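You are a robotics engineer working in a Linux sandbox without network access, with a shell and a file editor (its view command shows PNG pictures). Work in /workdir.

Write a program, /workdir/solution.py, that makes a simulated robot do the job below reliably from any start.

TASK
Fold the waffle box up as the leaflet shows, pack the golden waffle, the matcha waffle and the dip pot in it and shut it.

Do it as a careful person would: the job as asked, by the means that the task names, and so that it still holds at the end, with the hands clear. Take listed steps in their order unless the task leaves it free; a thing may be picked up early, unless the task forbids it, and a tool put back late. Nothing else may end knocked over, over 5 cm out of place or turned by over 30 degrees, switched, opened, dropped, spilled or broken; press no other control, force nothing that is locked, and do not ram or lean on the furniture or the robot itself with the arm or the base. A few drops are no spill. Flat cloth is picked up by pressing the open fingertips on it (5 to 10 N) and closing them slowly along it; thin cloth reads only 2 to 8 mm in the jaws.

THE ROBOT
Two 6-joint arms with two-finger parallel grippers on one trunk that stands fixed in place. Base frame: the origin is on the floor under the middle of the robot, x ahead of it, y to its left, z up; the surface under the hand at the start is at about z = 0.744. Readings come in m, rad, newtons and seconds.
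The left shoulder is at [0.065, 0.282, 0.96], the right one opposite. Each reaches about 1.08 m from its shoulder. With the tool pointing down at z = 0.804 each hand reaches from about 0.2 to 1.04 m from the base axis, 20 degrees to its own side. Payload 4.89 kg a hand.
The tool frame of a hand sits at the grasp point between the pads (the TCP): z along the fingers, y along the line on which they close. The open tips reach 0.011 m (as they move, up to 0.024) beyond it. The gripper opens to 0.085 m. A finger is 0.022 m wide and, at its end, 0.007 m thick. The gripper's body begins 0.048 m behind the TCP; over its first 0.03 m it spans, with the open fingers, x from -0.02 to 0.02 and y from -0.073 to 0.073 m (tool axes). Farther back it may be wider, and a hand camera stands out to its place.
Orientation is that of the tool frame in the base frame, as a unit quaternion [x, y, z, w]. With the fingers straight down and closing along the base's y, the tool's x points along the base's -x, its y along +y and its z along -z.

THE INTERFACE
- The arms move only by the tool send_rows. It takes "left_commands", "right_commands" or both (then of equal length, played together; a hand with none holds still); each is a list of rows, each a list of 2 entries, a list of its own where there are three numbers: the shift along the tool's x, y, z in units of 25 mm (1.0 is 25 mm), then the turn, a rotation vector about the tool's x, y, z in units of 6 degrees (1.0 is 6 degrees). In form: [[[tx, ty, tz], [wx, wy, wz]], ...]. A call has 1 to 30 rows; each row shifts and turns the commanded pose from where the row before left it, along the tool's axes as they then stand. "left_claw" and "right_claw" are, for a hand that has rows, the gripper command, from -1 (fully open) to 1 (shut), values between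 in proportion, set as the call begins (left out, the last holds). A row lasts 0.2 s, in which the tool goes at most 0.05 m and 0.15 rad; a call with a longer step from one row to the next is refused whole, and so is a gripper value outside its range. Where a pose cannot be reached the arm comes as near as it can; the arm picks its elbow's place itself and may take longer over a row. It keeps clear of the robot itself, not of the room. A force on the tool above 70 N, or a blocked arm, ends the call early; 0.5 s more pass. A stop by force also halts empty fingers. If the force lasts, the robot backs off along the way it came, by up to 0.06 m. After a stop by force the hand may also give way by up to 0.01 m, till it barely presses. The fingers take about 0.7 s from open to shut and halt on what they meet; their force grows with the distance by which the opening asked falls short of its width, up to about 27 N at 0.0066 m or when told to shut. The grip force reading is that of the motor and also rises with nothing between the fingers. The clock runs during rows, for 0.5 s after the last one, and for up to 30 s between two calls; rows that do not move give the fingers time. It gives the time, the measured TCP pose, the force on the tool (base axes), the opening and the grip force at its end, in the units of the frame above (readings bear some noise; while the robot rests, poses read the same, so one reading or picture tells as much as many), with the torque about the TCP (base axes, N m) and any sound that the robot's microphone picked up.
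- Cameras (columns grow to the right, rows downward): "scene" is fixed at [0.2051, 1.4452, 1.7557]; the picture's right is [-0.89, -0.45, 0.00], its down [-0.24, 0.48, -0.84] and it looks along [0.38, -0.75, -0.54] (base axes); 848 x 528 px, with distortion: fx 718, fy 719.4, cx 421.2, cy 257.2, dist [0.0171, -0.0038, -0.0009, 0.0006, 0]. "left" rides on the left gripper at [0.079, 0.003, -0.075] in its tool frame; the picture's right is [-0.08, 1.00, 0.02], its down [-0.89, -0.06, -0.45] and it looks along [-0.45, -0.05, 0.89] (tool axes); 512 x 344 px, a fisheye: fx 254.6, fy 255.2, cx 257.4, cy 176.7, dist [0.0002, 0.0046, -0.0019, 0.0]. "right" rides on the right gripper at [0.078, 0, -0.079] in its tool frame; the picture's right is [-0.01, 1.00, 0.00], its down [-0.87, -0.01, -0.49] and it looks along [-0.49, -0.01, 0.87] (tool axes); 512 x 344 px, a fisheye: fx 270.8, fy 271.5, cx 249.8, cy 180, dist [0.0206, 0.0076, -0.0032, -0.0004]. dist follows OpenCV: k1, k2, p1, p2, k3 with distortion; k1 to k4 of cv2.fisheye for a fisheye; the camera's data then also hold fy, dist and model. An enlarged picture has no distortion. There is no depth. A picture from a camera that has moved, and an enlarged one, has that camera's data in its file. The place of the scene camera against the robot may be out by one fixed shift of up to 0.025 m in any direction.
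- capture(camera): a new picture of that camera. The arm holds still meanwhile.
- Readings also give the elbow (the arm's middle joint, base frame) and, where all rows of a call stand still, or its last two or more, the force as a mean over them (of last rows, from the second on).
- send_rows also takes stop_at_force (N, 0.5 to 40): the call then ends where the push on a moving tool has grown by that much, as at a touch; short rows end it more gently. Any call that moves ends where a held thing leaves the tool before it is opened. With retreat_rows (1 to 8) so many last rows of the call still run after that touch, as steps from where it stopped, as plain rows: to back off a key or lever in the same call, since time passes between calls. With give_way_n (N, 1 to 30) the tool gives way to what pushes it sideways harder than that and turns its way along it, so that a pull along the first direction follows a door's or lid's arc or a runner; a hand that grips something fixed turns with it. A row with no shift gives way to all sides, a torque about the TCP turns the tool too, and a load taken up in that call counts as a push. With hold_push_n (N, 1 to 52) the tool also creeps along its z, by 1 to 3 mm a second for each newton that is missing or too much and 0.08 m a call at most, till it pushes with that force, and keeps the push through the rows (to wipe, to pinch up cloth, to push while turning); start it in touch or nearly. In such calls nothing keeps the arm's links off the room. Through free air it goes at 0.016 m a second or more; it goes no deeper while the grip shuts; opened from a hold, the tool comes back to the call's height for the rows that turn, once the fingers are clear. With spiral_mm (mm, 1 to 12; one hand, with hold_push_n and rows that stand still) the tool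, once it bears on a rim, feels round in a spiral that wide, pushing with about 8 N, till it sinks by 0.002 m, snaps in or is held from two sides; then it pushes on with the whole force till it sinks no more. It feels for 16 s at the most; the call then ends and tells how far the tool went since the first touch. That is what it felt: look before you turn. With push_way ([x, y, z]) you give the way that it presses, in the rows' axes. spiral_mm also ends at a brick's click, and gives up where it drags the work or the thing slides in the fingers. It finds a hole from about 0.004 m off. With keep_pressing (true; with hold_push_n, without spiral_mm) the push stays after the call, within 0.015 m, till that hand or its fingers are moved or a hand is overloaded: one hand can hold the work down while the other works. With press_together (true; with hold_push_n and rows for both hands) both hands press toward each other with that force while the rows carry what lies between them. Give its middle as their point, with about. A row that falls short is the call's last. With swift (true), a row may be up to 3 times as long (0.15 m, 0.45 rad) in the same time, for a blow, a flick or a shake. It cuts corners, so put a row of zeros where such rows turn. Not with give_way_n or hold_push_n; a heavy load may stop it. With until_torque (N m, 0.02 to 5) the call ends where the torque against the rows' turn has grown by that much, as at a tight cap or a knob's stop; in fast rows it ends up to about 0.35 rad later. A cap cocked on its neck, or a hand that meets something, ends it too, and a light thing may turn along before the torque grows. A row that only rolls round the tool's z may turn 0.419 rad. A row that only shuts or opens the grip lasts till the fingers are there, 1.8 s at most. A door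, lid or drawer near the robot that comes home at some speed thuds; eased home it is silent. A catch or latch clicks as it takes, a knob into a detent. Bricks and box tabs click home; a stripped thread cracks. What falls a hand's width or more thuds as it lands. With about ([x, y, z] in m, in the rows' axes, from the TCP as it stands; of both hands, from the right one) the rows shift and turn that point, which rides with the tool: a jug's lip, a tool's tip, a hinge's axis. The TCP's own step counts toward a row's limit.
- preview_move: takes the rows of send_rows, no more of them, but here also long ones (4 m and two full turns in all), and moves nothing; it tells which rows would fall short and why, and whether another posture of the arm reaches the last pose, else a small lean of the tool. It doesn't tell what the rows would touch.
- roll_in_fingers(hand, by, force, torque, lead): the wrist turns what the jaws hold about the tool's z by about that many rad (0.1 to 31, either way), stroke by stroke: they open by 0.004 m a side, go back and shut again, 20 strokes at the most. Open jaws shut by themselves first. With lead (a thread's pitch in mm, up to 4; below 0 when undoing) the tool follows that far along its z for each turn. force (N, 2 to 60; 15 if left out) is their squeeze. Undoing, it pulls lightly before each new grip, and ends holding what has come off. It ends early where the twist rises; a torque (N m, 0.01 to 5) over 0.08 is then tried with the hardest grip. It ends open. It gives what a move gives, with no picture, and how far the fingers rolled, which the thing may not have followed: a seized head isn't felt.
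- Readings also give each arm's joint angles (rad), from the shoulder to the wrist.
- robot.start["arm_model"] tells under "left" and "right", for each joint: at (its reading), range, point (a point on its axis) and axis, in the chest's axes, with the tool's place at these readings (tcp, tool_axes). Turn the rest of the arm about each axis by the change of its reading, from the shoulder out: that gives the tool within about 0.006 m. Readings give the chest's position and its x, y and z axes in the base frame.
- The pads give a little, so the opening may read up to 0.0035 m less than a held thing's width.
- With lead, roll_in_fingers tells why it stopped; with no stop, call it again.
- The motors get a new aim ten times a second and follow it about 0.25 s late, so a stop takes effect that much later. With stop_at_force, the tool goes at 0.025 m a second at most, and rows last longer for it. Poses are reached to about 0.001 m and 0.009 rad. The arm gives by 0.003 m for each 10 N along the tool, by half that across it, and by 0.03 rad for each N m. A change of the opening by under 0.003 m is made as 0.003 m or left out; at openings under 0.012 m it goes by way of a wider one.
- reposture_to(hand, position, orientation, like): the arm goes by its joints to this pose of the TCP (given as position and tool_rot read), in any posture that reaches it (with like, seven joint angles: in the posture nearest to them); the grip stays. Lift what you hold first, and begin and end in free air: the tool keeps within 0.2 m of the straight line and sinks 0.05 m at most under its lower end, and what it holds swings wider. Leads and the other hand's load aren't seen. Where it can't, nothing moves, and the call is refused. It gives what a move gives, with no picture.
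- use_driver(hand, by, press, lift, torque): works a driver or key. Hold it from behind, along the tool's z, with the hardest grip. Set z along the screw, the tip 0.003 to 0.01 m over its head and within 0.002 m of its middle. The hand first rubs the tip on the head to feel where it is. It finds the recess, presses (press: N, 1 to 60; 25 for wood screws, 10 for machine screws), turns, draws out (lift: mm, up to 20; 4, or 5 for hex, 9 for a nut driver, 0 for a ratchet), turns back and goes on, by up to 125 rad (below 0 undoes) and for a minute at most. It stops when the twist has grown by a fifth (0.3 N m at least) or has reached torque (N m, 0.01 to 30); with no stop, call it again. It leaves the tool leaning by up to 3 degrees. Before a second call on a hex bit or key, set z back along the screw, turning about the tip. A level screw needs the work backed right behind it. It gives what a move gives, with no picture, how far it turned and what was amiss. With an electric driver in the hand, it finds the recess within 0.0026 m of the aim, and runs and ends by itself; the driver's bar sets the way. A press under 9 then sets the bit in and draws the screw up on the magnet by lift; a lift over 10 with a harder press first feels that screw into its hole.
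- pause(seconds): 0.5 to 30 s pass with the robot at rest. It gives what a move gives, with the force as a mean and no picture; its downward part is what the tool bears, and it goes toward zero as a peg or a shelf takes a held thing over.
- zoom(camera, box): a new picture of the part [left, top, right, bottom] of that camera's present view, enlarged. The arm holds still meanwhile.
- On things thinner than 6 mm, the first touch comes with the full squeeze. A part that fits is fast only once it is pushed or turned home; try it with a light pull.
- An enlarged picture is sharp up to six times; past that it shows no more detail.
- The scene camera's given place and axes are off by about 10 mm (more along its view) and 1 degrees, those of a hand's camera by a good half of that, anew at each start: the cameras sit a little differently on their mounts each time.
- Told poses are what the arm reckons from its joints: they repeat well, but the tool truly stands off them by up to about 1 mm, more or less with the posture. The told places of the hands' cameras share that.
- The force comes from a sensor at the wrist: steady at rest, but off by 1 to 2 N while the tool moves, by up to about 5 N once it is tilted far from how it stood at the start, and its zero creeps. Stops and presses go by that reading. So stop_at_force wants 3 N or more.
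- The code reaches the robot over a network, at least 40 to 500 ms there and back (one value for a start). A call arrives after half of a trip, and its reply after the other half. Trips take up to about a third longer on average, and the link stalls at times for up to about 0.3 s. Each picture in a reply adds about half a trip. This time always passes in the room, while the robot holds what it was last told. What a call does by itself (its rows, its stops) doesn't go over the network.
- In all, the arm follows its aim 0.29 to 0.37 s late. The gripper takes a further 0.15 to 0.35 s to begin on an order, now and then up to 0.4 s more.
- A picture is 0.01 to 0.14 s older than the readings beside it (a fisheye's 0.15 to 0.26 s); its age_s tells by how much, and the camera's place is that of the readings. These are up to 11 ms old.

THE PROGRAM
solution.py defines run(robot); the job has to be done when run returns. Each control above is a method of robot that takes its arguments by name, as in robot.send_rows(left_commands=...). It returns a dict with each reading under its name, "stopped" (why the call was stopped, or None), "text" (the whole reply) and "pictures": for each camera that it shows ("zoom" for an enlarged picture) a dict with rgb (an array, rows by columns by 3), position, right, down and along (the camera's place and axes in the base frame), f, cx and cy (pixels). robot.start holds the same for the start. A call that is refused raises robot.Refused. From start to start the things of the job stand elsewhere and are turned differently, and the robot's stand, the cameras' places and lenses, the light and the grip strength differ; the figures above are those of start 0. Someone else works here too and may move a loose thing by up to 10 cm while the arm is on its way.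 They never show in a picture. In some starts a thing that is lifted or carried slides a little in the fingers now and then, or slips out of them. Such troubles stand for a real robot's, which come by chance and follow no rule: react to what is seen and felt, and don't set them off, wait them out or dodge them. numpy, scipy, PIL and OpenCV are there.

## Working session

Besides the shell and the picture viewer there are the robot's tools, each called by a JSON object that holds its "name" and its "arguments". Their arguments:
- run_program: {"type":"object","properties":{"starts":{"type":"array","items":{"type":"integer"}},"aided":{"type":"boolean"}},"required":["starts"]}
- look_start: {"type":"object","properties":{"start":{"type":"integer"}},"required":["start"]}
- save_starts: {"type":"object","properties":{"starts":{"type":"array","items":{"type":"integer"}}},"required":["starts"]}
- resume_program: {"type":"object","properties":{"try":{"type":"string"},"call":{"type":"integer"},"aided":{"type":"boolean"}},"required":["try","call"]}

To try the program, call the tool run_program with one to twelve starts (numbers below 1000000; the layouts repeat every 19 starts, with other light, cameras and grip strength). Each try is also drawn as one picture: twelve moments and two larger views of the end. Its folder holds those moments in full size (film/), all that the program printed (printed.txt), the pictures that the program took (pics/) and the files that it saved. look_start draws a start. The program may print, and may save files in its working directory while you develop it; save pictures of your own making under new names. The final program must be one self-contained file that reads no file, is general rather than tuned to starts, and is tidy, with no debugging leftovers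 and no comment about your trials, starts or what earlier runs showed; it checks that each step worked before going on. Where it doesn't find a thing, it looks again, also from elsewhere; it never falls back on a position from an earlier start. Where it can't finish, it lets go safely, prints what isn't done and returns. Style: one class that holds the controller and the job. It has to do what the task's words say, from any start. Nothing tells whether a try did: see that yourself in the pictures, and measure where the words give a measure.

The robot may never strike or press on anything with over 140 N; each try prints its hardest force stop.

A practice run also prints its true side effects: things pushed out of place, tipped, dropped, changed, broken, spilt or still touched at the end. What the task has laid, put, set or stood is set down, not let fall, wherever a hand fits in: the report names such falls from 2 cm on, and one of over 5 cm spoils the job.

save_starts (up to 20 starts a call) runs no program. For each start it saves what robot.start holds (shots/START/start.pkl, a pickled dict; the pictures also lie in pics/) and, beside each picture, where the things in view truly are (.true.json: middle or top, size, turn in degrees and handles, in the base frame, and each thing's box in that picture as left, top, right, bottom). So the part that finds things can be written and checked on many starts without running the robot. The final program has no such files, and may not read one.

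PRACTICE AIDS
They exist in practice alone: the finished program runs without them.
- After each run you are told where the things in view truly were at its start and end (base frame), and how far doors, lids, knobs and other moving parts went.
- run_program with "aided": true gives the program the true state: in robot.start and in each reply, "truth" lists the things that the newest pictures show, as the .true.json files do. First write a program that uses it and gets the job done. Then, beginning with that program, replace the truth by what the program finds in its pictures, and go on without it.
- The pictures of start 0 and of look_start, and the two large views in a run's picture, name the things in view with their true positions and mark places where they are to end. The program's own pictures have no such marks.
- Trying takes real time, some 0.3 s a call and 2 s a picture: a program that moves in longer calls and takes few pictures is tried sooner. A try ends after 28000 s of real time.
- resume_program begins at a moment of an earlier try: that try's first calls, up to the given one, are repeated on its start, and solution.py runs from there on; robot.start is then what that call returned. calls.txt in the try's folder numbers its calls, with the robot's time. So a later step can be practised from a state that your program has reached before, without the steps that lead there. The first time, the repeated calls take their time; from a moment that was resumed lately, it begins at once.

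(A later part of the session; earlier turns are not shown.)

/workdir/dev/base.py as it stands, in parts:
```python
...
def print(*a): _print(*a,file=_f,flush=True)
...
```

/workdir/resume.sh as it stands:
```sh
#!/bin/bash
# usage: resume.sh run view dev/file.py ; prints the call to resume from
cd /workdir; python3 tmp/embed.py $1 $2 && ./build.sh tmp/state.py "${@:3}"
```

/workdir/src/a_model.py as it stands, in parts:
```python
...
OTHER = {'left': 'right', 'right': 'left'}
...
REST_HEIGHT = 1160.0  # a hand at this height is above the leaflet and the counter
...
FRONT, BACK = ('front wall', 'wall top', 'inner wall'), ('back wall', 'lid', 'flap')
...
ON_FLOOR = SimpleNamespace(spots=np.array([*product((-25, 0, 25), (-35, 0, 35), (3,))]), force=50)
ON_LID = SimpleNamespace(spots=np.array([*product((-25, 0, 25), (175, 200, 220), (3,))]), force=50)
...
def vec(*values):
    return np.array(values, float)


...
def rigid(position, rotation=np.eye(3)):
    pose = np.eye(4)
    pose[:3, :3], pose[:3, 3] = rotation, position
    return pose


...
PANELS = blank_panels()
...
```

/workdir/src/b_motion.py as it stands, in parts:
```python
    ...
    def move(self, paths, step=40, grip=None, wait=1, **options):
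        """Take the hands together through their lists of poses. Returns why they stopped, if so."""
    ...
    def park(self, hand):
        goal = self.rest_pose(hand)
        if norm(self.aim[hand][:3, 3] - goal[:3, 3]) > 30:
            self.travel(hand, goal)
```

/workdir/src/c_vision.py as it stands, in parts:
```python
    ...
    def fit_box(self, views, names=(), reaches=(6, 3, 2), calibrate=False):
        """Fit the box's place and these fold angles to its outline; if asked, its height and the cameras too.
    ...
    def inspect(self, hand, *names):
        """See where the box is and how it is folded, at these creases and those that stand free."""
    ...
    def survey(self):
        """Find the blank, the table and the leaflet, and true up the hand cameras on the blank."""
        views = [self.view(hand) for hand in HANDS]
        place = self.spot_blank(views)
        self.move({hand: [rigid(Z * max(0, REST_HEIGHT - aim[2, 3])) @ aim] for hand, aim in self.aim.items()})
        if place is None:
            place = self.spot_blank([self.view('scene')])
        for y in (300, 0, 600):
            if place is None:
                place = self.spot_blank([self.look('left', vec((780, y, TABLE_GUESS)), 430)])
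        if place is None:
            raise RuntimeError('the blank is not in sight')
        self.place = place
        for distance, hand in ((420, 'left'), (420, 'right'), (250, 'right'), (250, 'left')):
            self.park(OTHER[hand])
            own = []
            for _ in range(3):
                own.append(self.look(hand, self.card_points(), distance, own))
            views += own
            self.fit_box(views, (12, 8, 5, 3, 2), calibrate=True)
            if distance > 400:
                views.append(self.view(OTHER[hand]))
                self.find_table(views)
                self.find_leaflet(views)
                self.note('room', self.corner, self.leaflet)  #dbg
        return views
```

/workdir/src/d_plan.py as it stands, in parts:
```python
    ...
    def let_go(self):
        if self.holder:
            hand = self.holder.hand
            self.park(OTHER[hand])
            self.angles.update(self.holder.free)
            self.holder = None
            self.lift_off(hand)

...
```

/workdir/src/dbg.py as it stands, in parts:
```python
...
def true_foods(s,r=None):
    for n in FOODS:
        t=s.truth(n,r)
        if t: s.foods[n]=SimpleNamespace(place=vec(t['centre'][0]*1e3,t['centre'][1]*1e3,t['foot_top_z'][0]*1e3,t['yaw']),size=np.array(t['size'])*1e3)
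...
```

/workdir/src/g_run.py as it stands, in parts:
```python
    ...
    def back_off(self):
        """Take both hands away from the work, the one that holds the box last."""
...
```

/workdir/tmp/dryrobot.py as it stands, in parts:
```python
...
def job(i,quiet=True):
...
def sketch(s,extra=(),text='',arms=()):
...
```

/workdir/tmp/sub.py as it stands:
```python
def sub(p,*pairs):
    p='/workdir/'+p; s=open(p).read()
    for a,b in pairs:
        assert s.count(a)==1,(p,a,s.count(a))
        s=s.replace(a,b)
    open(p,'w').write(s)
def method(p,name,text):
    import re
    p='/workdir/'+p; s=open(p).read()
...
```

```bash
cd /workdir && cat src/d_plan.py src/e_fold.py src/g_run.py
```

```text
    # ------------------------------------------------------------------ sharing out the work

    @staticmethod
    def strokes(name, rows, width, rolls=(90, -90), shifts=(0,), hands=HANDS):
        """The ways in which a hand can make a stroke across this panel's crease."""
        crease = level(np.r_[PANELS[name].hinge[:2], 0, heading(PANELS[name].out)])
        ways = [SimpleNamespace(hand=hand, frame=crease @ rigid(shift * Y), width=width, cost=abs(lean) / 3,
                                grip=turn(X, lean) @ turn(Z, roll) @ DOWN)
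                for hand, roll, lean, shift in product(hands, rolls, LEANS, shifts)]
        for way in ways:
            way.poses = stroke(way, rows, width)
        return ways

    def room_for(self, shape, card, skip):
        """Room at each pose of an arm whose first balls (skip) may touch the card; 25 is plenty."""
        table, *room = self.room_blocks()
        gaps = [self.clearance(shape, room), 2 * self.clearance(shape, self.food_blocks()),
                3 * self.clearance(shape, [table], skip=6), 3 * self.clearance(shape, card, skip=skip)]
        return np.minimum(np.min(gaps, 0), 25)

    def rank(self, ways, card):
        """The ways, the best first."""
        for way in ways:
            way.shape = arm_shape(way.hand, self.box @ np.array(way.poses), way.width)
            way.room = self.room_for(way.shape, card, 12).min()
        return sorted(ways, key=lambda way: way.cost - way.room)

    def held_angles(self, hold):
        """The angles that change when the box is held down so: held by its lid, the tray tips up."""
        tipped = max(self.angles['floor'], self.angles['back wall'] + self.angles['lid'] - 15)
        return {'floor': tipped, 'back wall': 0, 'lid': 0} if hold is ON_LID else {}

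    def pair(self, ways, hold, folded, least):
        """The best way together with a pose in which the other hand holds the box, and their score."""
        held = self.held_angles(hold)
        before, after = self.card_blocks(**held), self.card_blocks(**held, **folded)
        ways = self.rank(ways, [block for block, moved in zip(before, after) if (block[0] == moved[0]).all()])
        best = SimpleNamespace(score=least, room=-np.inf)
        for hand in OTHER[ways[0].hand], ways[0].hand:
            own = [way for way in ways if way.hand != hand and way.room - way.cost + 5 > best.score]
            if not own:
                continue
            poses = np.array([inv(self.box) @ self.pose(hand)] + [rigid(spot) @ pose for spot in hold.spots for pose in HOLDS])
            tips = poses[:, :3, 3] + TIP[2] * poses[:, :3, 2]
            shape = arm_shape(hand, self.box @ poses, 0)
            room = self.room_for(shape, before + after, 6)
            costs = norm(tips - hold.spots.mean(0), axis=1) / 30 + 4 * (1 + poses[:, 2, 2])
            costs += self.retries * np.random.default_rng(self.retries).random(len(poses)) * 9
            costs[0] = -5 if self.holder and self.holder.hand == hand and self.holder.hold is hold else np.inf
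            for way in own:
                off_line = abs(apply(inv(way.frame), tips)[:, 1]) / 4 if hold is ON_LID else 0
                total = costs + way.cost + off_line
                hopeful = np.flatnonzero(np.minimum(room, way.room) - total > best.score)
                if len(hopeful):
                    gaps = arm_gaps(SimpleNamespace(centres=shape.centres[hopeful], radii=shape.radii), way.shape)
                    gaps = np.minimum(np.minimum(gaps, room[hopeful]), way.room)
                    scores = gaps - total[hopeful] - 2 * np.maximum(10 - gaps, 0)
                    k = scores.argmax()
                    if scores[k] > best.score:
                        best = SimpleNamespace(score=scores[k], room=gaps[k], way=way,
                                               hold=poses[hopeful[k]] if hopeful[k] else None)
                        best.why = way.room, room[hopeful[k]], hopeful[k]  #dbg
        return best

    def team_up(self, ways, hold, **folded):
        """Choose a way, and hold the box down with the other hand, clear of it and of the folded card."""
        plan = self.make_room(lambda least: self.pair(ways, hold, folded, least))
        self.note('team %s room %.0f cost %.0f hold %d' % (plan.way.hand, plan.room, plan.way.cost, plan.hold is not None), *(['(%.0f %.0f %d)' % plan.why] if plan.room < 15 else []))  #dbg
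        hand = plan.way.hand
        if plan.hold is None:
            self.bear_down(OTHER[hand], hold.force)
        else:
            self.let_go()
            self.park(hand)
            held = self.held_angles(hold)
            self.press(OTHER[hand], plan.hold, vec(0, -35, 125) if held else 65 * Z, hold.force)
            self.holder = SimpleNamespace(hand=OTHER[hand], hold=hold, free={name: self.angles[name] for name in held})
            self.angles.update(held)
            self.find_held_box(hand)
        return plan.way

    def find_held_box(self, hand):
        before = self.card_points(['floor'])
        self.inspect(hand)
        if abs(self.card_points(['floor']) - before)[:, :2].max() > 20:
            self.let_go()
            raise RuntimeError('the box has moved')

    def press(self, hand, pose, offset, force):
        """Come down from an offset on card that the shut fingers touch in this pose, and push on it."""
        self.travel(hand, self.box @ rigid(offset) @ pose, 0)
        self.run_path(hand, [rigid(6 * unit(offset)) @ pose], stop_at_force=7)
        outward = unit((self.aim[hand][:3, 3] - ARM_BASE * MIRROR[hand]) * (1, 1, 0)) @ self.box[:3, :3]
        self.run_path(hand, [pose, rigid(-force / 2.4 * (Z + 0.18 * outward)) @ pose], step=4)
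        self.bear_down(hand, force)

    def bear_down(self, hand, force):
        """Bring a hand's push to this force, straight down."""
        for _ in range(3):
            excess = self.force(hand) - force * Z
            if norm(excess) > 3 and excess[2] > -0.8 * force:
                self.nudge(hand, excess * (0.3, 0.3, 0.4))
        self.log('press', hand)  #dbg
        if self.force(hand)[2] < force / 2:
            raise RuntimeError(f'the {hand} hand finds nothing to press on')

    def lift_off(self, hand, height=80):
        """Ease a hand's push and raise it."""
        self.move({hand: [rigid(self.pose(hand)[:3, 3] + 3 * Z, self.aim[hand][:3, :3])]}, step=8, wait=0)
        self.nudge(hand, height * Z)

    def let_go(self):
        if self.holder:
            hand = self.holder.hand
            self.park(OTHER[hand])
            self.angles.update(self.holder.free)
            self.holder = None
            self.lift_off(hand)

    def awkwardness(self, place):
        """Grows as a place of the box lies far from an arm, askew to the table or near the counter."""
        reach = max(norm(apply(level(place), 60 * Y) - ARM_BASE * MIRROR[hand]) for hand in HANDS)
        along = apply(inv(level(self.corner)) @ level(place), 65 * Y)[1]
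        return reach / 15 + abs(wrap(place[3] - self.corner[3], 180)) / 10 + max(0, 720 - along) / 25

    def other_places(self):
        """Places along the table's edge that the box can be slid to, the handiest first."""
        outline = vec(*product((-0.5, 0, 0.5), (-0.5, 0.5), (0, 1)))
        things = [apply(level(food.place), outline * food.size) for food in self.foods.values()]
        things = np.concatenate(things + [apply(level(self.leaflet), np.linspace(-Y, Y, 12) * LEAFLET_WIDTH / 2)])
        card = self.card_blocks()

        def gap(place):
            return block_gaps(apply(self.box @ inv(level(place)), things), card).min()

        borne, margins = np.r_[PANELS['floor'].corners, [200 * Y]], vec(18, 18, 18, 18, 45)
        places, least = [], min(12, gap(self.place) - 2)
        for along, skew in product(range(300, 1000, 40), (-24, -12, 0, 12, 24)):
            yaw = skew + 90 - 90 * self.far
            middle = apply(level(self.corner), vec((margins - borne @ turn(Z, yaw)[0]).max(), along, 0))
            place = np.r_[middle[:2], self.place[2], self.place[3] + wrap(self.corner[3] + yaw - self.place[3])]
            if gap(place) > 35 and min(map(gap, np.linspace(self.place, place, 9))) > least:
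                places.append(place)
        return sorted(places, key=self.awkwardness)

    def make_room(self, planner):
        """The planner's best plan. If it is cramped here and less so elsewhere, slide the box there first."""
        plan, goal = planner(-40), None
        if self.angles[self.near + ' side'] > 70:
            here, holder, best = self.place, self.holder, plan.score - self.awkwardness(self.place) + 7
            self.holder = None
            for self.place in self.other_places():
                least = max(best + self.awkwardness(self.place), min(plan.score, 18))
                score = planner(least).score if least < 24 else least
                if score > least:
                    best, goal = score - self.awkwardness(self.place), self.place
            self.place, self.holder = here, holder
        if goal is not None:
            self.note('move by', goal - self.place, 'from %.0f' % plan.score)  #dbg
            self.slide_box(goal)
            plan = planner(-40)
        if plan.room < 0:
            raise RuntimeError('the hands have no room for it')
        return plan

    def slide_box(self, goal):
        """Pinch the near side and slide the box to another place."""
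        self.let_go()
        start = self.place.copy()
        moves = [inv(self.box) @ level(place) for place in np.linspace(start, goal, 8)]
        ways = self.strokes(self.near + ' side', [(1, 85, 0), (1, 28, 0)], 0, shifts=(0, -30, 30))
        for way in ways:
            way.poses += [move @ way.poses[1] for move in moves]
        way = self.rank(ways, [])[0]
        self.note('slide %s room %.0f cost %.0f' % (way.hand, way.room, way.cost))  #dbg
        if way.room < 0:
            raise RuntimeError('no hand can slide the box')
        self.park(OTHER[way.hand])
        self.find_held_box(way.hand)
        self.travel(way.hand, self.box @ way.poses[0], 40)
        self.run_path(way.hand, [way.poses[1]], stop_at_force=5)
        self.set_grip(way.hand, 0)
        self.run_path(way.hand, way.poses[2:], step=12)
        self.place += goal - start
        self.set_grip(way.hand, 40)
        self.nudge(way.hand, 60 * Z)
        self.find_held_box(way.hand)

    # ------------------------------------------------------------------ folding

    def sweep(self, way, rows, width=0, **options):
        self.run_path(way.hand, stroke(way, rows, width), **options)
        self.trace(way, width)  #dbg

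    def enter(self, way, row, width=0):
        """Come to the first row of a stroke through free air."""
        self.travel(way.hand, self.box @ stroke(way, [row], width)[0], width)

    def reached(self, way, width=0):
        """(distance outside the crease, height) of the working spot."""
        return apply(inv(way.frame), self.spot(way.hand, working_spot(way, width)))[::2]

    def load(self, way):
        """(outward, upward) force on the working hand."""
        return (self.force(way.hand) @ way.frame[:3, :3])[::2]

    def feel_edge(self, way, distance, force):
        """Press the outer pad on the table and against the card's edge, this far outside the crease.

        Trues up the way by what is felt, and returns how far the hand aims into the card.
        """
        out, up = distance + 7, -2.5
        self.enter(way, (out, 70, 6), way.width)
        self.sweep(way, [(out, 8, 6)], way.width, stop_at_force=6)
        for _ in range(3):
            self.sweep(way, [(out, up, 6)], way.width, step=3)
            if self.load(way)[1] > 2:
                break
            up -= 2
        way.frame = way.frame @ rigid((np.clip(self.reached(way, way.width)[1] + 0.6, -2, 2)) * Z)
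        up = -1.6 if self.load(way)[1] > 2 else -3
        self.sweep(way, [(out - 2, up, 6), (distance - 2.5, up, 6)], way.width, step=3)
        out = distance - 2.5
        for _ in range(3):
            if self.load(way)[0] < 0.85 * force:
                out -= min(4, (force - self.load(way)[0]) / 2.4)
                self.sweep(way, [(out, up, 6)], way.width, step=3)
        felt = self.reached(way, way.width)[0]
        if self.load(way)[0] < 0.6 * force:
            raise RuntimeError("the pad doesn't feel the card's edge")
        way.frame = way.frame @ rigid((felt - distance) * X)
        return felt - out

    def fold_up(self, name, hold, top=None, seconds=0):
        """Lift a flat panel by its edge and fold it over; press it on to the top angle to set the crease."""
        panel = PANELS[name]
        outs, alongs = ((panel.corners - panel.hinge) @ turn(Z, heading(panel.out))).T[:2]
        depth, ends = outs.max(), alongs[outs > outs.max() - 1]

        def lifting(angle, preload=4.5):
            radius = depth - np.interp(angle, (55, 80, 105), (preload, 4.5, 10))
            return *chain((radius, angle), (1.5, angle - 90), (np.interp(angle, (0, 90), (0.8, 1.3)), -90)), 6

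        def creasing(angle):
            return *chain((depth - 10 - 7 * cos(angle), angle), (1.5, angle - 90), (7, 0), (1.3, -90)), 0

        def pressed_to():
            out, up = self.reached(way)
            return heading(vec(out - 7, up - 0.2)) + 2

        rows = [(depth + 7, 70, 6), (depth + 7, 0, 6), lifting(60), lifting(120), (-20, 22, 0)]
        ways = self.strokes(name, rows, 45, shifts=ends.mean() + np.ptp(ends) * vec(0, -0.27, 0.27))
        way = self.team_up(ways, hold, **{name: top or 120})
        preload = 8
        if self.angles[name] < 12:
            preload = self.feel_edge(way, depth, (15 if hold is ON_FLOOR else 12) + 4 * self.retries) + 1.5
            self.sweep(way, [lifting(angle, preload) for angle in range(4, 53, 12)]
                       + [lifting(35, 2), lifting(20, -2), (depth + 7, 8, 6)], 45)
        elif self.angles[name] < 50:
            self.enter(way, rows[0], 45)
        if self.angles[name] < 50:
            self.sweep(way, [(depth + 5, 0, 6), lifting(0, 0)], 45, step=15)
            self.sweep(way, [lifting(angle, preload) for angle in range(0, 121, 10)], 45, wait=2)
            self.sweep(way, [*((*chain((depth - 8, angle)), 6) for angle in range(105, 44, -15)), (depth, 75, 6)], 45)
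            self.angles[name] = 62
        if top:
            self.enter(way, (depth + 12, 75, 0))
            self.sweep(way, [(depth + 12, 20, 0), *map(creasing, np.linspace(60, top, 9))], wait=2)
            aim = top
            for _ in range(4):
                if pressed_to() < top - 1.5:
                    aim += min(top - pressed_to(), 5)
                    self.sweep(way, [creasing(aim)])
            for share in (0.15, 0.25, 0.6):
                self.pause(share * seconds)
                self.note('pressed to %.1f' % pressed_to())  #dbg
                if pressed_to() > top + 0.7:
                    aim += top - pressed_to()
                    self.sweep(way, [creasing(aim)], wait=0)
            self.sweep(way, [*map(creasing, np.linspace(top, 80, 6)), (25, 85, 0)])
            self.angles[name] = 88
        self.check(way.hand, name, 75 if top else 45)

    def fold_ear(self, name):
        """Swing an ear of a standing side round into the box, far enough for it to stay, and right the side."""
        sx, sy = np.sign(PANELS[name].hinge[:2])
        arms = {hand: apply(inv(self.box), ARM_BASE * MIRROR[hand]) for hand in HANDS}

        def pushing(way, angle, gap=0, height=15):
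            along, normal = vec(-sx * sin(angle), sy * cos(angle), 0), vec(sx * cos(angle), sy * sin(angle), 0)
            rotation = (turn(np.cross(Z, arms[way.hand]), np.interp(angle, (0, 120), (way.lean, way.late_lean)))
                        @ turn(np.cross(Z, normal), 15) @ turn(Z, way.roll) @ DOWN)
            return fingertip(vec(sx * 91.5, sy * 73.3, height) + 45 * along + (1.5 + gap) * normal, normal, rotation)

        ways = [SimpleNamespace(hand=hand, roll=roll, lean=lean, late_lean=late_lean, width=0,
                                cost=lean / 5 + late_lean / 3 + abs(cos(roll)))
                for hand, roll, (lean, late_lean) in product(HANDS, range(0, 360, 45),
                                                             ((0, 0), (15, 0), (0, 12), (15, 12), (25, 12), (8, 24)))]
        for way in ways:
            way.poses = [pushing(way, -30, 12, 85), pushing(way, -30, 12), *(pushing(way, a) for a in (20, 60, 105, 148))]
        way = self.team_up(ways, ON_FLOOR, **{name: 148})
        self.travel(way.hand, self.box @ way.poses[0], 0)
        self.run_path(way.hand, [way.poses[1]], stop_at_force=6)
        self.run_path(way.hand, [pushing(way, angle) for angle in range(-30, 91, 15)], stop_at_force=15)
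        self.log('ear 90', way.hand)  #dbg
        self.run_path(way.hand, [pushing(way, angle) for angle in np.linspace(100, 148, 5)])
        self.pause(6)
        self.log('ear top', way.hand)  #dbg
        beside = [rigid(-55 * sy * Y) @ pushing(way, 0, gap, height) for gap, height in ((18, 42), (-2.5, 42), (18, 85))]
        self.run_path(way.hand, [*(pushing(way, angle) for angle in range(130, -31, -20)), beside[0]])
        self.log('ear off', way.hand)  #dbg
        self.run_path(way.hand, [beside[1]], step=4, wait=4)
        self.log('side', way.hand)  #dbg
        self.run_path(way.hand, [beside[0]], step=2, wait=0)
        self.run_path(way.hand, [beside[2]])
        self.angles[name] = 85
        self.check(way.hand, name, 55)

    def break_wall(self, names, bends, rest):
        """Scoop up the far edge of a wall and the two panels on it, and bend them through these angles."""
        lengths = [abs(PANELS[name].corners[2, 1] - PANELS[name].hinge[1]) for name in names]
        edge = sum(lengths)
        under = [(edge - inward, up, tilt) for inward, up, tilt in (
            (3.7, 4.6, 14), (4.7, 10.6, 24), (6.7, 17.6, 36), (9.7, 23.6, 48), (15.7, 27.6, 55), (27.7, 30.6, 55))]
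        arc = scooping(lengths - 21 * Z, bends)
        away = [(edge + 11, arc[0][1], 40), (edge + 11, arc[0][1] + 60, 30)]
        ways = self.strokes(names[0], [(edge + 7, 70, 6), (edge + 7, 0, 6), *under[2::2], *arc[::-4], *away], 45)
        way = self.team_up(ways, ON_FLOOR, **dict(zip(names, bends[-1])))
        self.feel_edge(way, edge, 11 + 3 * self.retries)
        self.angles.update(zip(names, rest))
        self.sweep(way, under, 45)
        self.sweep(way, arc, 45, step=20)
        self.sweep(way, arc[::-1] + away, 45, step=20)
        self.check(way.hand, names[0], 20)

    def roll_front(self, names):
        """Stand the front wall up, roll it over the ears and push its tabs into their slots."""
        over = [(130, 110, 30), (130, 40, 35), (96.5, 36, 50)]
        for wall, bend, tilt in ((33, 18, 50), (50, 24, 42), (62, 32, 34), (70, 42, 26), (76, 57, 18), (81, 75, 10),
                                 (84, 92, 4)):
            over.append((*chain((53.1, wall), (6.7, wall + 0.45 * bend), (45, wall + bend), (1.5, wall + bend - 90),
                                (11, -tilt)), tilt))
        if self.angles['wall top'] + self.angles['inner wall'] > 55:
            over = [(95, 110, 20), (95, 22, 20), (55, 30, 12), (14, 46, 4), (9, 61, 4), (-5, 66, 4), (-28, 65, 4)]
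        down = [(-36, 57, 4), (-40, 45, 4), (-41, 33, 2), (-39, 22, 0), (-35, 14, -4), (-29, 14, -4)]
        ways = self.strokes('front wall', over[::2] + down[2::2] + [(-10, 8, -4)], 0, rolls=(0, 180))
        way = self.team_up(ways, ON_FLOOR, **dict(zip(names, (88, 50, 60))))
        self.enter(way, over[0])
        self.angles.update(zip(names, (48, 50, 35)))
        self.sweep(way, over[1:], step=20)
        self.sweep(way, down, step=5)
        # The tabs rub on the floor: push them over it with a lift, then ease off and draw them down.
        aim, across = down[-1][0], 0
        for force in (14, 19, 22, *np.arange(24, 40, 0.7)):
            aim += np.clip((force + self.load(way)[0]) / 2.2, 0, 7)
            self.sweep(way, [(aim, min(self.reached(way)[1] + 2.5, 23), -4)], step=1.2, wait=2)
            out = self.reached(way)[0]
            across += out > -19
            if self.clicks > 1 or out > -2 or (force < 20 and self.load(way)[0] > -3.5):
                break
            if across > 2:
                self.sweep(way, [(out + 4.5, 17, -4), (out + 4.5, 7, -4), (out + 2, 13, -4)], step=2, wait=3)
                aim, across = out + 2, 0
                if self.clicks > 1:
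                    break
        self.sweep(way, [(-32, 20, -4), (-32, 90, 0)], step=10)
        if self.clicks:
            self.angles.update(zip(names, (89.5, 81, 98)))
        self.check(way.hand, 'front wall', 78)
        self.angles.update(zip(names, (89.5, 81, 98)))

    # ------------------------------------------------------------------ the job

    def back_off(self):
        """Take both hands away from the work, the one that holds the box last."""
        for hand in HANDS:
            if not self.holder or hand != self.holder.hand:
                with suppress(RuntimeError):
                    if self.spot(hand)[2] < 110:
                        self.lift_off(hand)
                with suppress(RuntimeError):
                    self.park(hand)
        self.let_go()

    def attempt(self, step, *arguments):
        """Do a step; if it goes wrong, back off, see how things stand and try again."""
        for self.retries in range(4):
            self.note('STEP', step.__name__, arguments[:1])  #dbg
            try:
                if self.retries:
                    self.back_off()
                    self.park('right')
                    self.inspect('left')
                return step(*arguments)
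            except RuntimeError as error:
                self.note('TROUBLE', error)  #dbg
                trouble = error
        raise trouble
```

```bash
cd /workdir && cat src/dbg.py && cat dev/x5.py && cat dev/x7.py && cat tmp/t6.py && cat tmp/dryrobot.py && cat tmp/sub.py && cat tmp/embed.py
```

```text
import pickle, time, traceback
np.set_printoptions(suppress=True, linewidth=200, precision=1)
_f = open('log.txt', 'w'); VERBOSE = False
def _note(s, *a): print('%.0f' % s.reply.get('time_s', 0), *a, file=_f, flush=True)
def _heard(s):
    ex = [l for l in s.reply['text'].split('\n') if l and not l.startswith(('left_', 'right_', 'chest', 'time_s', 'stops so')) and 'joints allow' not in l]
    if ex: s.note('>>', [e[:150] for e in ex])
def _truth(s, name, r=None):
    for t in (r or s.reply).get('truth', []):
        if t['name'] == name: return t
def _box_error(s):
    t = s.truth('waffle box')
    if not t: return ''
    return 'true-est %s yaw %.1f t%g' % (apply(inv(s.box), np.array(t['centre']) * 1e3) - 1.5 * Z, wrap(t['yaw'] - s.place[3]), t['tilt'])
def _true_angles(s):
    return ' '.join(''.join(w[0] for w in t['name'].split()[2:]).upper() + '=%g' % t['now'] for t in sorted(s.reply.get('truth', []), key=lambda t: t['name']) if 'now' in t and abs(t['now'] - s.last.get(t['name'], 0)) > .7 and not s.last.update({t['name']: t['now']}))
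def _log(s, tag, h, spot=TIP):
    s.note(tag, h[0], 'at', s.spot(h, spot), 'err', (s.pose(h) - s.aim[h])[:3, 3] @ s.box[:3, :3], 'F', s.force(h), 'w%.1f' % s.width(h), s.true_angles(), s.box_error())
def _keep(s, view):
    s.kept = getattr(s, 'kept', 0) + 1
    state = {k: v for k, v in s.__dict__.items() if k not in ('robot', 'reply', 'lens', 'mask')}
    v = dict(view.__dict__); v.pop('rgb'); v['lens'] = dict(v['lens'])
    pickle.dump((v, state, s.reply.get('truth')), open('view%03d.pkl' % s.kept, 'wb'))
    s.note('view', s.kept, view.camera)
for _k, _v in dict(note=_note, heard_log=_heard, truth=_truth, box_error=_box_error, true_angles=_true_angles, log=_log, keep=_keep, last={}).items():
    setattr(WaffleBoxJob, _k, _v)

def run(robot):
    s = WaffleBoxJob(robot)
    if 'STATE_' in globals():
        import base64, zlib
        s.__dict__.update(pickle.loads(zlib.decompress(base64.b64decode(STATE_)))); s.angles = {**dict.fromkeys(PANELS, 0), **s.angles}; s.retries = 0; s.pause(0.5)
        if s.holder: s.holder.hold = next((h for h in (ON_LID, ON_WALL) if hasattr(s.holder, 'hold') and np.array_equal(h.spots, s.holder.hold.spots)), ON_FLOOR)
    try: trial(s)
    except Exception as e: s.note('EXC', repr(e), [(f.name, f.lineno) for f in traceback.extract_tb(e.__traceback__)[2:]])
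ROOMS_=[[[749.0, 220.0, 744.0, -37.0], [636.7, -574.4, 744.0, 2.0], [995.9, 163.4, 744.0, -13.8]], [[839.0, 11.0, 741.0, 169.0], [593.5, -650.4, 741.0, 1.0], [1024.9, -15.9, 741.0, -9.1]], [[812.0, 155.0, 748.0, 7.0], [997.9, -439.7, 748.0, 33.0], [1068.1, 319.8, 748.0, 34.5]], [[778.0, -195.0, 748.0, -24.0], [519.5, -725.8, 748.0, -7.5], [1050.3, -45.6, 748.0, -21.8]], [[775.0, 21.0, 741.0, -175.0], [596.0, -668.6, 741.0, 0.5], [1006.0, -180.5, 741.0, 4.2]], [[829.0, 152.0, 734.0, 31.0], [714.0, -547.0, 734.0, 11.5], [1058.5, 101.3, 734.0, 14.9]], [[777.0, 12.0, 732.0, -2.0], [604.2, -712.2, 732.0, -2.5], [962.9, -20.4, 732.0, -5.5]], [[702.0, 353.0, 733.0, 53.0], [904.6, -147.4, 733.0, 39.5], [858.1, 542.9, 733.0, 41.0]], [[786.0, 224.0, 745.0, 158.0], [650.0, -580.0, 745.0, 1.5], [1000.0, 150.0, 745.0, 1.0]], [[703.0, 255.0, 741.0, 20.0], [930.0, -350.0, 741.0, 29.0], [994.9, 341.5, 741.0, 44.0]], [[805.0, 22.0, 732.0, 149.0], [451.6, -680.2, 732.0, -12.5], [960.5, -159.5, 732.0, -21.1]], [[760.0, 197.0, 733.0, 12.0], [703.2, -558.7, 733.0, 11.0], [1038.8, 46.6, 733.0, -4.8]], [[779.0, -97.0, 738.0, 157.0], [456.4, -810.0, 738.0, -11.5], [1008.6, -226.4, 738.0, -12.6]], [[849.0, -61.0, 749.0, 157.0], [518.9, -774.1, 749.0, -11.0], [1025.0, -254.6, 749.0, -27.5]], [[752.0, 183.0, 742.0, 29.0], [689.8, -560.8, 742.0, 6.5], [1120.5, 126.0, 742.0, 8.4]], [[809.0, 232.0, 735.0, 155.0], [763.0, -507.8, 735.0, 10.5], [1144.9, 171.8, 735.0, 10.9]], [[756.0, -2.0, 745.0, -1.0], [677.1, -598.1, 745.0, 7.0], [1012.1, 15.0, 745.0, 3.2]], [[827.0, 318.0, 739.0, 36.0], [787.3, -422.5, 739.0, 15.0], [1042.5, 231.4, 739.0, 21.0]], [[754.0, 427.0, 742.0, 77.0], [898.5, -88.9, 742.0, 42.5], [880.6, 605.7, 742.0, 35.8]]]
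def true_foods(s,r=None):
    for n in FOODS:
        t=s.truth(n,r)
        if t: s.foods[n]=SimpleNamespace(place=vec(t['centre'][0]*1e3,t['centre'][1]*1e3,t['foot_top_z'][0]*1e3,t['yaw']),size=np.array(t['size'])*1e3)
def true_place(s):
    t=s.truth('waffle box'); s.place=np.r_[np.array(t['centre'])*1e3-1.5*Z,t['yaw']]; s.place[:3]=apply(s.box,.8*Y)
def cheat(s):
    for h in HANDS: s.view(h,s.robot.start['pictures'][h])
    true_place(s); true_foods(s)
    _,s.corner,s.leaflet=map(np.array,min(ROOMS_,key=lambda r:norm(r[0][:2]-s.place[:2])+abs(wrap(r[0][3]-s.place[3]))))
    s.corner[2]=s.leaflet[2]=s.place[2]
def _trace(s, way, w):
    s.note(' sw', way.hand[0], s.reached(way, w), 'F', s.load(way), s.true_angles(), *(['H', s.force(s.holder.hand), s.box_error()[8:]] if VERBOSE and s.holder else []))
def truth_angles(s, r=None):
    out = {}
    for t in (r or s.reply).get('truth', []):
        if 'now' in t: out[t['name'][11:].replace('lid wing', 'wing').replace('lid flap', 'flap')] = t['now']
    return out
def _angle_error(s, names):
    a = truth_angles(s)
    return ' '.join('%s %.0f/%s' % (''.join(w[0] for w in n.split()).upper(), s.angles[n], '%.0f' % a[n] if n in a else '?') for n in names)
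WaffleBoxJob.angle_error = _angle_error
WaffleBoxJob.trace = _trace
def why(s, ways, n=2):
    table, *room = s.room_blocks(); out = []
    for h in HANDS:
      for w in [w for w in s.rank(ways, s.card_blocks()) if w.hand == h][:n]:
        g = lambda b, k: (block_gaps(w.shape.centres[:, k:], b) - w.shape.radii[k:])
        f = lambda a, k=0: '%.0f@%s' % (a.min(), ','.join(str(i + (k if j else 0)) for j, i in enumerate(np.unravel_index(a.argmin(), a.shape))))
        out.append('%s c%.0f: sp %s leaf %s ctr %s tab %s card %s' % (w.hand[0], w.cost, f(w.shape.spare), f(g(room[:1], 0)), f(g(room[1:], 0)), f(g([table], 6), 6), f(g(s.card_blocks(), 12), 12)))
    return '\n    ' + '\n    '.join(out) + '\n'
def steps(s):
    near, far = HANDS[::int(s.far)]
    yield s.fold_up, near + ' side', FLOOR_SPOTS, 150, 12
    yield s.fold_up, far + ' side', FLOOR_SPOTS, 150, 12
    for end in (' back ear', ' front ear'):
        for side in (far, near): yield s.fold_ear, side + end
    yield s.break_wall, ('front wall', 'wall top', 'inner wall'), (72, 15, 15), (33, 3, 3)
    yield s.roll_front,
    yield s.break_wall, ('back wall', 'lid', 'flap'), (55, 30, 8), (22, 7, 0)
    yield s.raise_back_wall,
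    yield s.lay_lid,
    yield s.fold_up, near + ' wing', LID_SPOTS, 157, 6
    yield s.fold_up, far + ' wing', LID_SPOTS, 157, 6
    yield s.fold_up, 'flap', LID_SPOTS
def trial(s):
    s.survey(); true_foods(s, s.robot.start)
    for f, *a in steps(s):
        s.attempt(f, *a)
def trial(s):
    global VERBOSE; VERBOSE = True
    try: s.roll_front()
    finally:
        s.log('end','left'); s.log('end','right'); s.note(arm_gaps(s.shape('left'),s.shape('right')))
exec(open('/workdir/tmp/dryrobot.py').read())
J=WaffleBoxJob
J.force=lambda s,h: 40*Z
J.load=lambda s,w: vec(30,5)
J.fit_box=lambda s,*a,**k: 1
J.check=lambda s,h,n: s.inspect(h)
J.trace=J.log=lambda *a:0
ims=[]
for i in map(int,sys.argv[1:]):
    s=job(i); out=[]; t0=time.time()
    s.note=lambda *a: a[0].startswith('pressed') or out.append(' '.join(map(str,a)))
    s.move({hand: [rigid(Z * max(0, REST_HEIGHT - aim[2, 3])) @ aim] for hand, aim in s.aim.items()})
    p0=s.place.copy()
    for f,*a in steps(s):
        out.append('|'+(''.join(w[0] for w in a[0].split()) if a and isinstance(a[0],str) else f.__name__[:5]))
        try: f(*a)
        except RuntimeError as e: out.append('FAIL '+str(e))
    txt=' '.join(out).replace('team ','').replace(' room ',':').replace(' cost ','/').replace('left','L').replace('right','R').replace(' hold 0','')
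    import re; print(i,'%.0fs sim %.0f'%(time.time()-t0,s.reply['time_s']),re.sub(r' hold \d+','*',txt),flush=True)
    p1=s.place; s.place=p0; ims.append(sketch(s,[p1],str(i)))
    cv2.imwrite('sk%d.png'%i,ims[-1])
import os,sys,pickle,json,time,types
os.chdir('/workdir/tmp'); exec(open('/workdir/solution.py').read())
class Dry:
    def __init__(s,i):
        s.start=pickle.load(open(f'/workdir/shots/{i}/start.pkl','rb'))
        T={}
        for c in ['scene','left','right']:
            for t in json.load(open(f'/workdir/shots/{i}/pics/000_{c}.true.json'))['things']: T[t['name']]=t
        s.start['truth']=list(T.values()); s.r=dict(s.start); s.r['text']=''; s.r['stopped']=None; s.calls=0
    def send_rows(s,**k):
        r=dict(s.r); s.calls+=1
        for h in HANDS:
            if h+'_commands' in k:
                p=np.array(r[h+'_position']); R=Rotation.from_quat(r[h+'_tool_rot'])
                for t,w in k[h+'_commands']:
                    assert norm(t)<=2 and norm(w)*6<=8.59
                    p=p+R.apply(t)*.025; R=R*Rotation.from_rotvec(np.radians(6)*np.array(w))
                r[h+'_position']=p; r[h+'_tool_rot']=R.as_quat(); n=len(k[h+'_commands'])
                if h+'_claw' in k: r[h+'_gripper_width']=(1-k[h+'_claw'])*.0425
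        r['time_s']+=n*.2+.8; s.r=r; return r
    def pause(s,seconds): s.r['time_s']+=seconds; return s.r
    def capture(s,camera):
        p=dict(s.start['pictures'][camera])
        if camera!='scene':
            T=[rigid(r[camera+'_position'],Rotation.from_quat(r[camera+'_tool_rot']).as_matrix()) for r in (s.start,s.r)]; T=T[1]@inv(T[0])
            p['position']=apply(T,np.array(p['position']))
            for k in ('right','down','along'): p[k]=T[:3,:3]@p[k]
        return {'pictures':{camera:p}}
def topmap(s,views,extra=()):
    g=s.table_grid(); acc=np.zeros(g.shape); n=np.zeros(g.shape[:2])+1e-6
    for v in views:
        m=s.in_sight(v,g); acc+=sample(v.rgb,project(v.lens,v.eye,g))*m[...,None]; n+=m
    im=np.uint8(np.clip(acc/n[...,None]*1.2,0,255))[:,:,::-1].copy()
    def poly(P,c,cl=False): cv2.polylines(im,[np.int32((P[:,:2]-g[0,0,:2])/4*16)],cl,c,1,cv2.LINE_AA,4)
    if s.corner is not None: poly(apply(level(s.corner),vec((600,0,0),(0,0,0),(0,1200,0))),(0,0,255))
    if s.leaflet is not None: poly(apply(level(s.leaflet),vec((60,210,0),(0,210,0),(0,-210,0),(60,-210,0))),(255,0,0))
    for f in s.foods.values(): poly(apply(level(f.place),vec((1,1,0),(1,-1,0),(-1,-1,0),(-1,1,0))*f.size/2),(255,255,0),True)
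    for pl in extra:
        for p in PANELS.values(): poly(apply(level(pl),p.corners),(0,255,0),True)
    return im.transpose(1,0,2)[::-1,::-1][40:280,30:460].copy()
def mosaic(ims,c,name='m0.png'):
    ims=list(ims)
    while len(ims)%c: ims.append(ims[0]*0)
    cv2.imwrite(name,np.vstack([np.hstack(ims[k:k+c]) for k in range(0,len(ims),c)]))
def load(run,k):
    v,state,truth=pickle.load(open(f'/workdir/runs/{run}/view%03d.pkl'%k,'rb'))
    v=SimpleNamespace(**v); v.rgb=np.float32(v.lens['rgb']); return v,state,truth
def restore(run,k):
    v,state,truth=load(run,k); s=WaffleBoxJob(Dry(0)); s.__dict__.update(state); s.reply=dict(truth=truth or [],time_s=0); s.note=print; s.keep=lambda v:0; return s,v
ROOMS=pickle.load(open('/workdir/tmp/rooms.pkl','rb'))
def job(i,quiet=True):
    s=WaffleBoxJob(Dry(i)); s.keep=lambda v:0; s.note=(lambda *a:0) if quiet else print
    for h in HANDS: s.view(h)
    s.place,s.corner,s.leaflet=[np.array(a,float) for a in ROOMS[i%19]]
    t=s.truth('waffle box'); s.place=np.r_[np.array(t['centre'])*1e3-1.5*Z,t['yaw']]
    for n in FOODS:
        t=s.truth(n)
        if t: s.foods[n]=SimpleNamespace(place=vec(t['centre'][0]*1e3,t['centre'][1]*1e3,s.place[2],t['yaw']),size=np.array(t['size'])*1e3)
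    return s
def sketch(s,extra=(),text='',arms=()):
    im=np.full((250,380,3),40,np.uint8)
    px=lambda P:np.int32(np.c_[(950-P[:,1])/4.5,(1300-P[:,0])/4.5]*16)
    def poly(P,c,cl=False): cv2.polylines(im,[px(P)],cl,c,1,cv2.LINE_AA,4)
    poly(apply(level(s.corner),vec((700,0,0),(0,0,0),(0,1200,0),(700,1200,0))),(0,0,255),True)
    poly(apply(level(s.leaflet),vec((150,210,0),(0,210,0),(0,-210,0),(150,-210,0))),(255,255,255),True)
    for n,f in s.foods.items(): poly(apply(level(f.place),vec((1,1,0),(1,-1,0),(-1,-1,0),(-1,1,0))*f.size/2),{'g':(0,160,255),'m':(0,200,100),'d':(255,255,255)}[n[0]],True)
    for pl,c in [(s.place,(120,160,200))]+[(e,(0,255,0)) for e in extra]:
        for p in PANELS.values(): poly(apply(level(pl),p.corners),c,True)
    for a in arms:
        for c,r in zip(a.centres[0],a.radii): cv2.circle(im,tuple(int(v) for v in px(c[None])[0]),int(r/4.5*16),(255,200,100),1,cv2.LINE_AA,4)
    for h in HANDS: poly(ARM_BASE*MIRROR[h]+927*np.c_[cos(np.arange(-90,91,5)),sin(np.arange(-90,91,5)),np.zeros(37)],(90,90,90))
    cv2.putText(im,text,(3,243),0,.45,(255,255,255),1,cv2.LINE_AA); im[:,-1]=im[-1]=150
    return im
def sub(p,*pairs):
    p='/workdir/'+p; s=open(p).read()
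    for a,b in pairs:
        assert s.count(a)==1,(p,a,s.count(a))
        s=s.replace(a,b)
    open(p,'w').write(s)
def method(p,name,text):
    import re
    p='/workdir/'+p; s=open(p).read()
    m=re.search(r'(    @\w+\n)?    def %s\(.*?(?=\n    (def |@|# ---)|\Z)'%name,s,re.S)
    open(p,'w').write(s[:m.start()]+(text.strip('\n')+'\n' if text else '')+s[m.end()+(0 if text else 1):])
import sys,pickle,base64,zlib,glob,numpy as np
run,k=sys.argv[1],int(sys.argv[2])
ld=lambda k:pickle.load(open(f'/workdir/runs/{run}/view%03d.pkl'%k,'rb'))
st=ld(k)[1]
start=run.split('start')[1].split('_')[0]; st['lens']={}
for f in sorted(glob.glob(f'/workdir/runs/*_start{start}/view00[12].pkl')):
    v=pickle.load(open(f,'rb'))[0]; st['lens'][v['camera']]={**v['lens'],'rgb':np.zeros_like(v['lens']['rgb'])}
open('/workdir/tmp/state.py','w').write('STATE_=%r\n'%base64.b64encode(zlib.compress(pickle.dumps(st))).decode())
caps=[l.split()[0] for l in open(f'/workdir/runs/{run}/calls.txt') if 'capture' in l]
n=max(int(f[-7:-4]) for f in glob.glob(f'/workdir/runs/{run}/view*.pkl'))
print('resume',run,'call',caps[len(caps)-n+k-1])
```

```bash
cd /workdir && cat tmp/t7.py; cat dev/r_close.py; nproc; ls runs | tail -5; ls runs/053_start2 | head
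```

```text
exec(open('/workdir/tmp/dryrobot.py').read())
ims=[]
for i in range(19):
    s=job(i); out=[]
    for n,f in s.foods.items():
        res=[]
        for h in HANDS:
            v=f.place[:3]-ARM_BASE*MIRROR[h]; rho=norm(v[:2]); best=None
            for lean in (0,10,20,30,40,50):
              for cant in (0,-8,8):
                P=np.array([level(f.place)@tool(vec(0,0,z),turn(Z,a)@turn(X,cant)@turn(Y,lean)@turn(Z,fl)@DOWN,vec(0,0,12)) for a in (range(0,360,15) if n=='dip pot' else (0,180)) for fl in (0,180) for z in (14,50)])
                sh=arm_shape(h,P,66); t,*r=s.room_blocks(); sp=sh.spare; sh.spare=sp*0+99
                G=np.array([sp,s.clearance(sh,r[:1]),s.clearance(sh,r[1:]),s.clearance(sh,s.food_blocks(n))+5]).reshape(4,-1,2).min(2); k=G.min(0).argmax()
                c=(min(G[:,k].min(),6)-lean/50-abs(cant)/10,lean,cant,G[:,k])
                if best is None or c[0]>best[0]: best=c
            res.append((best[0],'%s%.0f/%.0f l%d c%d %s=%.0f'%(h[0],rho,abs(wrap(heading(v)-f.place[3],180)),best[1],best[2],['reach','leaf','ctr','food'][best[3].argmin()],best[3].min())))
        if max(res)[0]<5.5: out.append(n[0]+' '+max(res)[1]+' @%.0f,%.0f'%tuple(apply(inv(level(s.corner)),f.place[:3])[:2]))
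    if out: print(i,' | '.join(out)); ims.append(sketch(s,[],str(i)))
mosaic(ims,4)
def run(robot):
    s=Job(robot); s.truthframe(); w=75
    RH=turn('x',45)@RFR
    e=lambda a:V(0,np.cos(np.radians(a)),np.sin(np.radians(a)))
    def D(l,q,r=28): return s.on(V(0,76.2,54.7)+142.9*e(90+l)+r*e(90+l+q)+1.5*e(l+q),e(l+q),RH)
    def S(l,b=12,bw=90):
        f=np.radians(90-l); t=np.degrees(f+np.arcsin(b*np.cos(f)/w))
        T=turn('x',bw-90); H=V(0,76.5,1.5)
        return s.W(H+T@(V(0,78.3,56.2-b)-H),T@turn('x',-t)@DOWN,(0,w/2,tiplen(w)))
    s.go({L:[s.W((0,90,130),turn('x',-45)@RF),s.W((0,170,130),turn('x',-50)@RF),s.W((0,220,130),turn('x',-50)@RF)]},wait=1); s.log('away',L)
    s.go({L:[s.W((0,220,110),turn('x',-55)@DOWN)]},grip={L:w},wait=2); s.log('open',L)
    s.shot((0,50,60),200)
    s.truthframe()
    def U(b,l,t,r=70): return s.W(V(0,76.5,1.5)+53.2*e(b)+r*e(b+l)+1.5*e(b+l-90),turn('x',-t)@DOWN,(0,-w/2-7,tiplen(w)))
    s.go({L:[U(45,15,62),U(60,25,60),U(80,30,58)]},wait=1); s.log('u',L)
    s.go({L:[S(45),S(55)]},wait=1); s.log('s55',L)
    s.shot((0,0,60),160)
    s.nudge(R,(0,0,12),wait=2); s.cmd[R]=s.meas(R); s.log('rup',R)
    s.go({R:[s.W((0,-120,72),RH),s.W((0,-120,125),RH)]}); s.log('round',R)
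    s.truthframe()
    s.go({L:[S(68)]},wait=1); s.log('b',L)
    s.shot((0,0,60),160)
    s.truthframe()
    s.go({R:[D(68,q) for q in (40,55,70,90,108)],L:[S(68)]},wait=1); s.log('tuck',R); s.log('',L)
    s.go({R:[D(l,108) for l in (72,76)],L:[S(l) for l in (72,76)]},wait=1); s.log('in',R); s.log('in',L)
    s.go({R:[s.W((0,-100,75),RH),s.W((0,-170,170),RH)]},wait=1); s.log('back',R)
    s.go({L:[S(l) for l in (80,85,90)]},wait=1); s.log('dn',L)
    s.go({L:[S(94)]},wait=1); s.log('dn',L)
    s.r=robot.pause(seconds=20); s.log('held',L)
    for d in [(0,3,5),(0,3,5),(0,60,130)]:
        s.nudge(L,d,wait=1); s.log('up',L)
    s.nudge(R,(-150,0,0))
    for i in range(3): s.r=robot.pause(seconds=10); s.log('free',L)
    s.shot((0,0,60),160)
2
050_start2
051_start2
052_start2
053_start2
054_start2
calls.txt
film
film.png
log.txt
pics
printed.txt
solution.py
view034.pkl
view035.pkl
view036.pkl
```

```bash
cd /workdir && cat > tmp/e1.py <<'EOF'
exec(open('/workdir/tmp/sub.py').read())
sub('src/c_vision.py',("self.fit_box(views, (12, 8, 5, 3, 2), calibrate=True)","self.fit_box(views, reaches=(12, 8, 5, 3, 2), calibrate=True)"))
method('src/g_run.py','attempt','''
    def attempt(self, step, subject, *arguments):
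        """Do a step; if it goes wrong, back off, see how things stand and try again."""
        for self.retries in range(4):
            self.note('STEP', step.__name__, subject)  #dbg
            try:
                if self.retries:
                    self.back_off()
                    self.park('right')
                    self.inspect('left', *(name for name in np.ravel(subject) if name in PANELS))
                return step(subject, *arguments)
            except RuntimeError as error:
                self.note('TROUBLE', error)  #dbg
                trouble = error
        raise trouble

    def folds(self):
        """The leaflet's folding steps, in its order."""
        near, far = self.near, OTHER[self.near]
        return [*((self.fold_up, side + ' side', ON_FLOOR, 151, 12) for side in (near, far)),
                *((self.fold_ear, f'{side} {end} ear') for end in ('back', 'front') for side in (far, near)),
                (self.break_wall, FRONT, [(15, 7, 15), (72, 12, 15)], (33, 3, 8)),
                (self.roll_front, FRONT),
                (self.break_wall, BACK, [(15, 5, 12), (66, 5, 15), (90, 25, 15)], (36, 5, 12)),
                *((self.fold_up, side + ' wing', ON_LID, 163, 6) for side in (near, far)),
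                (self.fold_up, 'flap', ON_LID)]
''')
EOF
python3 tmp/e1.py
cat > dev/x5.py <<'EOF'
def trial(s):
    s.survey(); true_foods(s, s.robot.start)
    for step in s.folds():
        s.attempt(*step)
    s.let_go(); s.back_off(); s.inspect('left')
EOF
cat > dev/x7.py <<'EOF'
def trial(s):
    global VERBOSE; VERBOSE = True
    s.clicks = 0; s.carried = None
    for step in s.folds()[7:]:
        s.attempt(*step)
    s.let_go(); s.back_off(); s.inspect('left')
EOF
cat > tmp/t6.py <<'EOF'
exec(open('/workdir/tmp/dryrobot.py').read())
J=WaffleBoxJob
J.force=lambda s,h: 40*Z
J.load=lambda s,w: vec(30,5)
J.fit_box=lambda s,*a,**k: 1
J.match_box=lambda s,*a,**k: 1
J.check=lambda s,h,n,*a: s.inspect(h)
J.trace=J.log=lambda *a:0
ims=[]
for i in map(int,sys.argv[1:]):
    s=job(i); out=[]; t0=time.time()
    s.note=lambda *a: a[0].startswith('pressed') or out.append(' '.join(map(str,a)))
    s.move({hand: [rigid(Z * max(0, REST_HEIGHT - aim[2, 3])) @ aim] for hand, aim in s.aim.items()})
    p0=s.place.copy()
    for f,*a in s.folds():
        out.append('|'+(''.join(w[0] for w in a[0].split()) if a and isinstance(a[0],str) else f.__name__[:5]))
        try: f(*a)
        except RuntimeError as e: out.append('FAIL '+str(e))
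    txt=' '.join(out).replace('team ','').replace(' room ',':').replace(' cost ','/').replace('left','L').replace('right','R').replace(' hold 0','')
    import re; print(i,'%.0fs sim %.0f'%(time.time()-t0,s.reply['time_s']),re.sub(r' hold \d+','*',txt),flush=True)
    s.let_go(); s.back_off()
    pickle.dump(({k:v for k,v in s.__dict__.items() if k not in ('robot','note','keep')},s.robot.r),open('folded%d.pkl'%i,'wb'))
    p1=s.place; s.place=p0; ims.append(sketch(s,[p1],str(i)))
    cv2.imwrite('sk%d.png'%i,ims[-1])
EOF
./resume.sh 052_start2 33 dev/x7.py
```

```text
resume 052_start2 call 241
```

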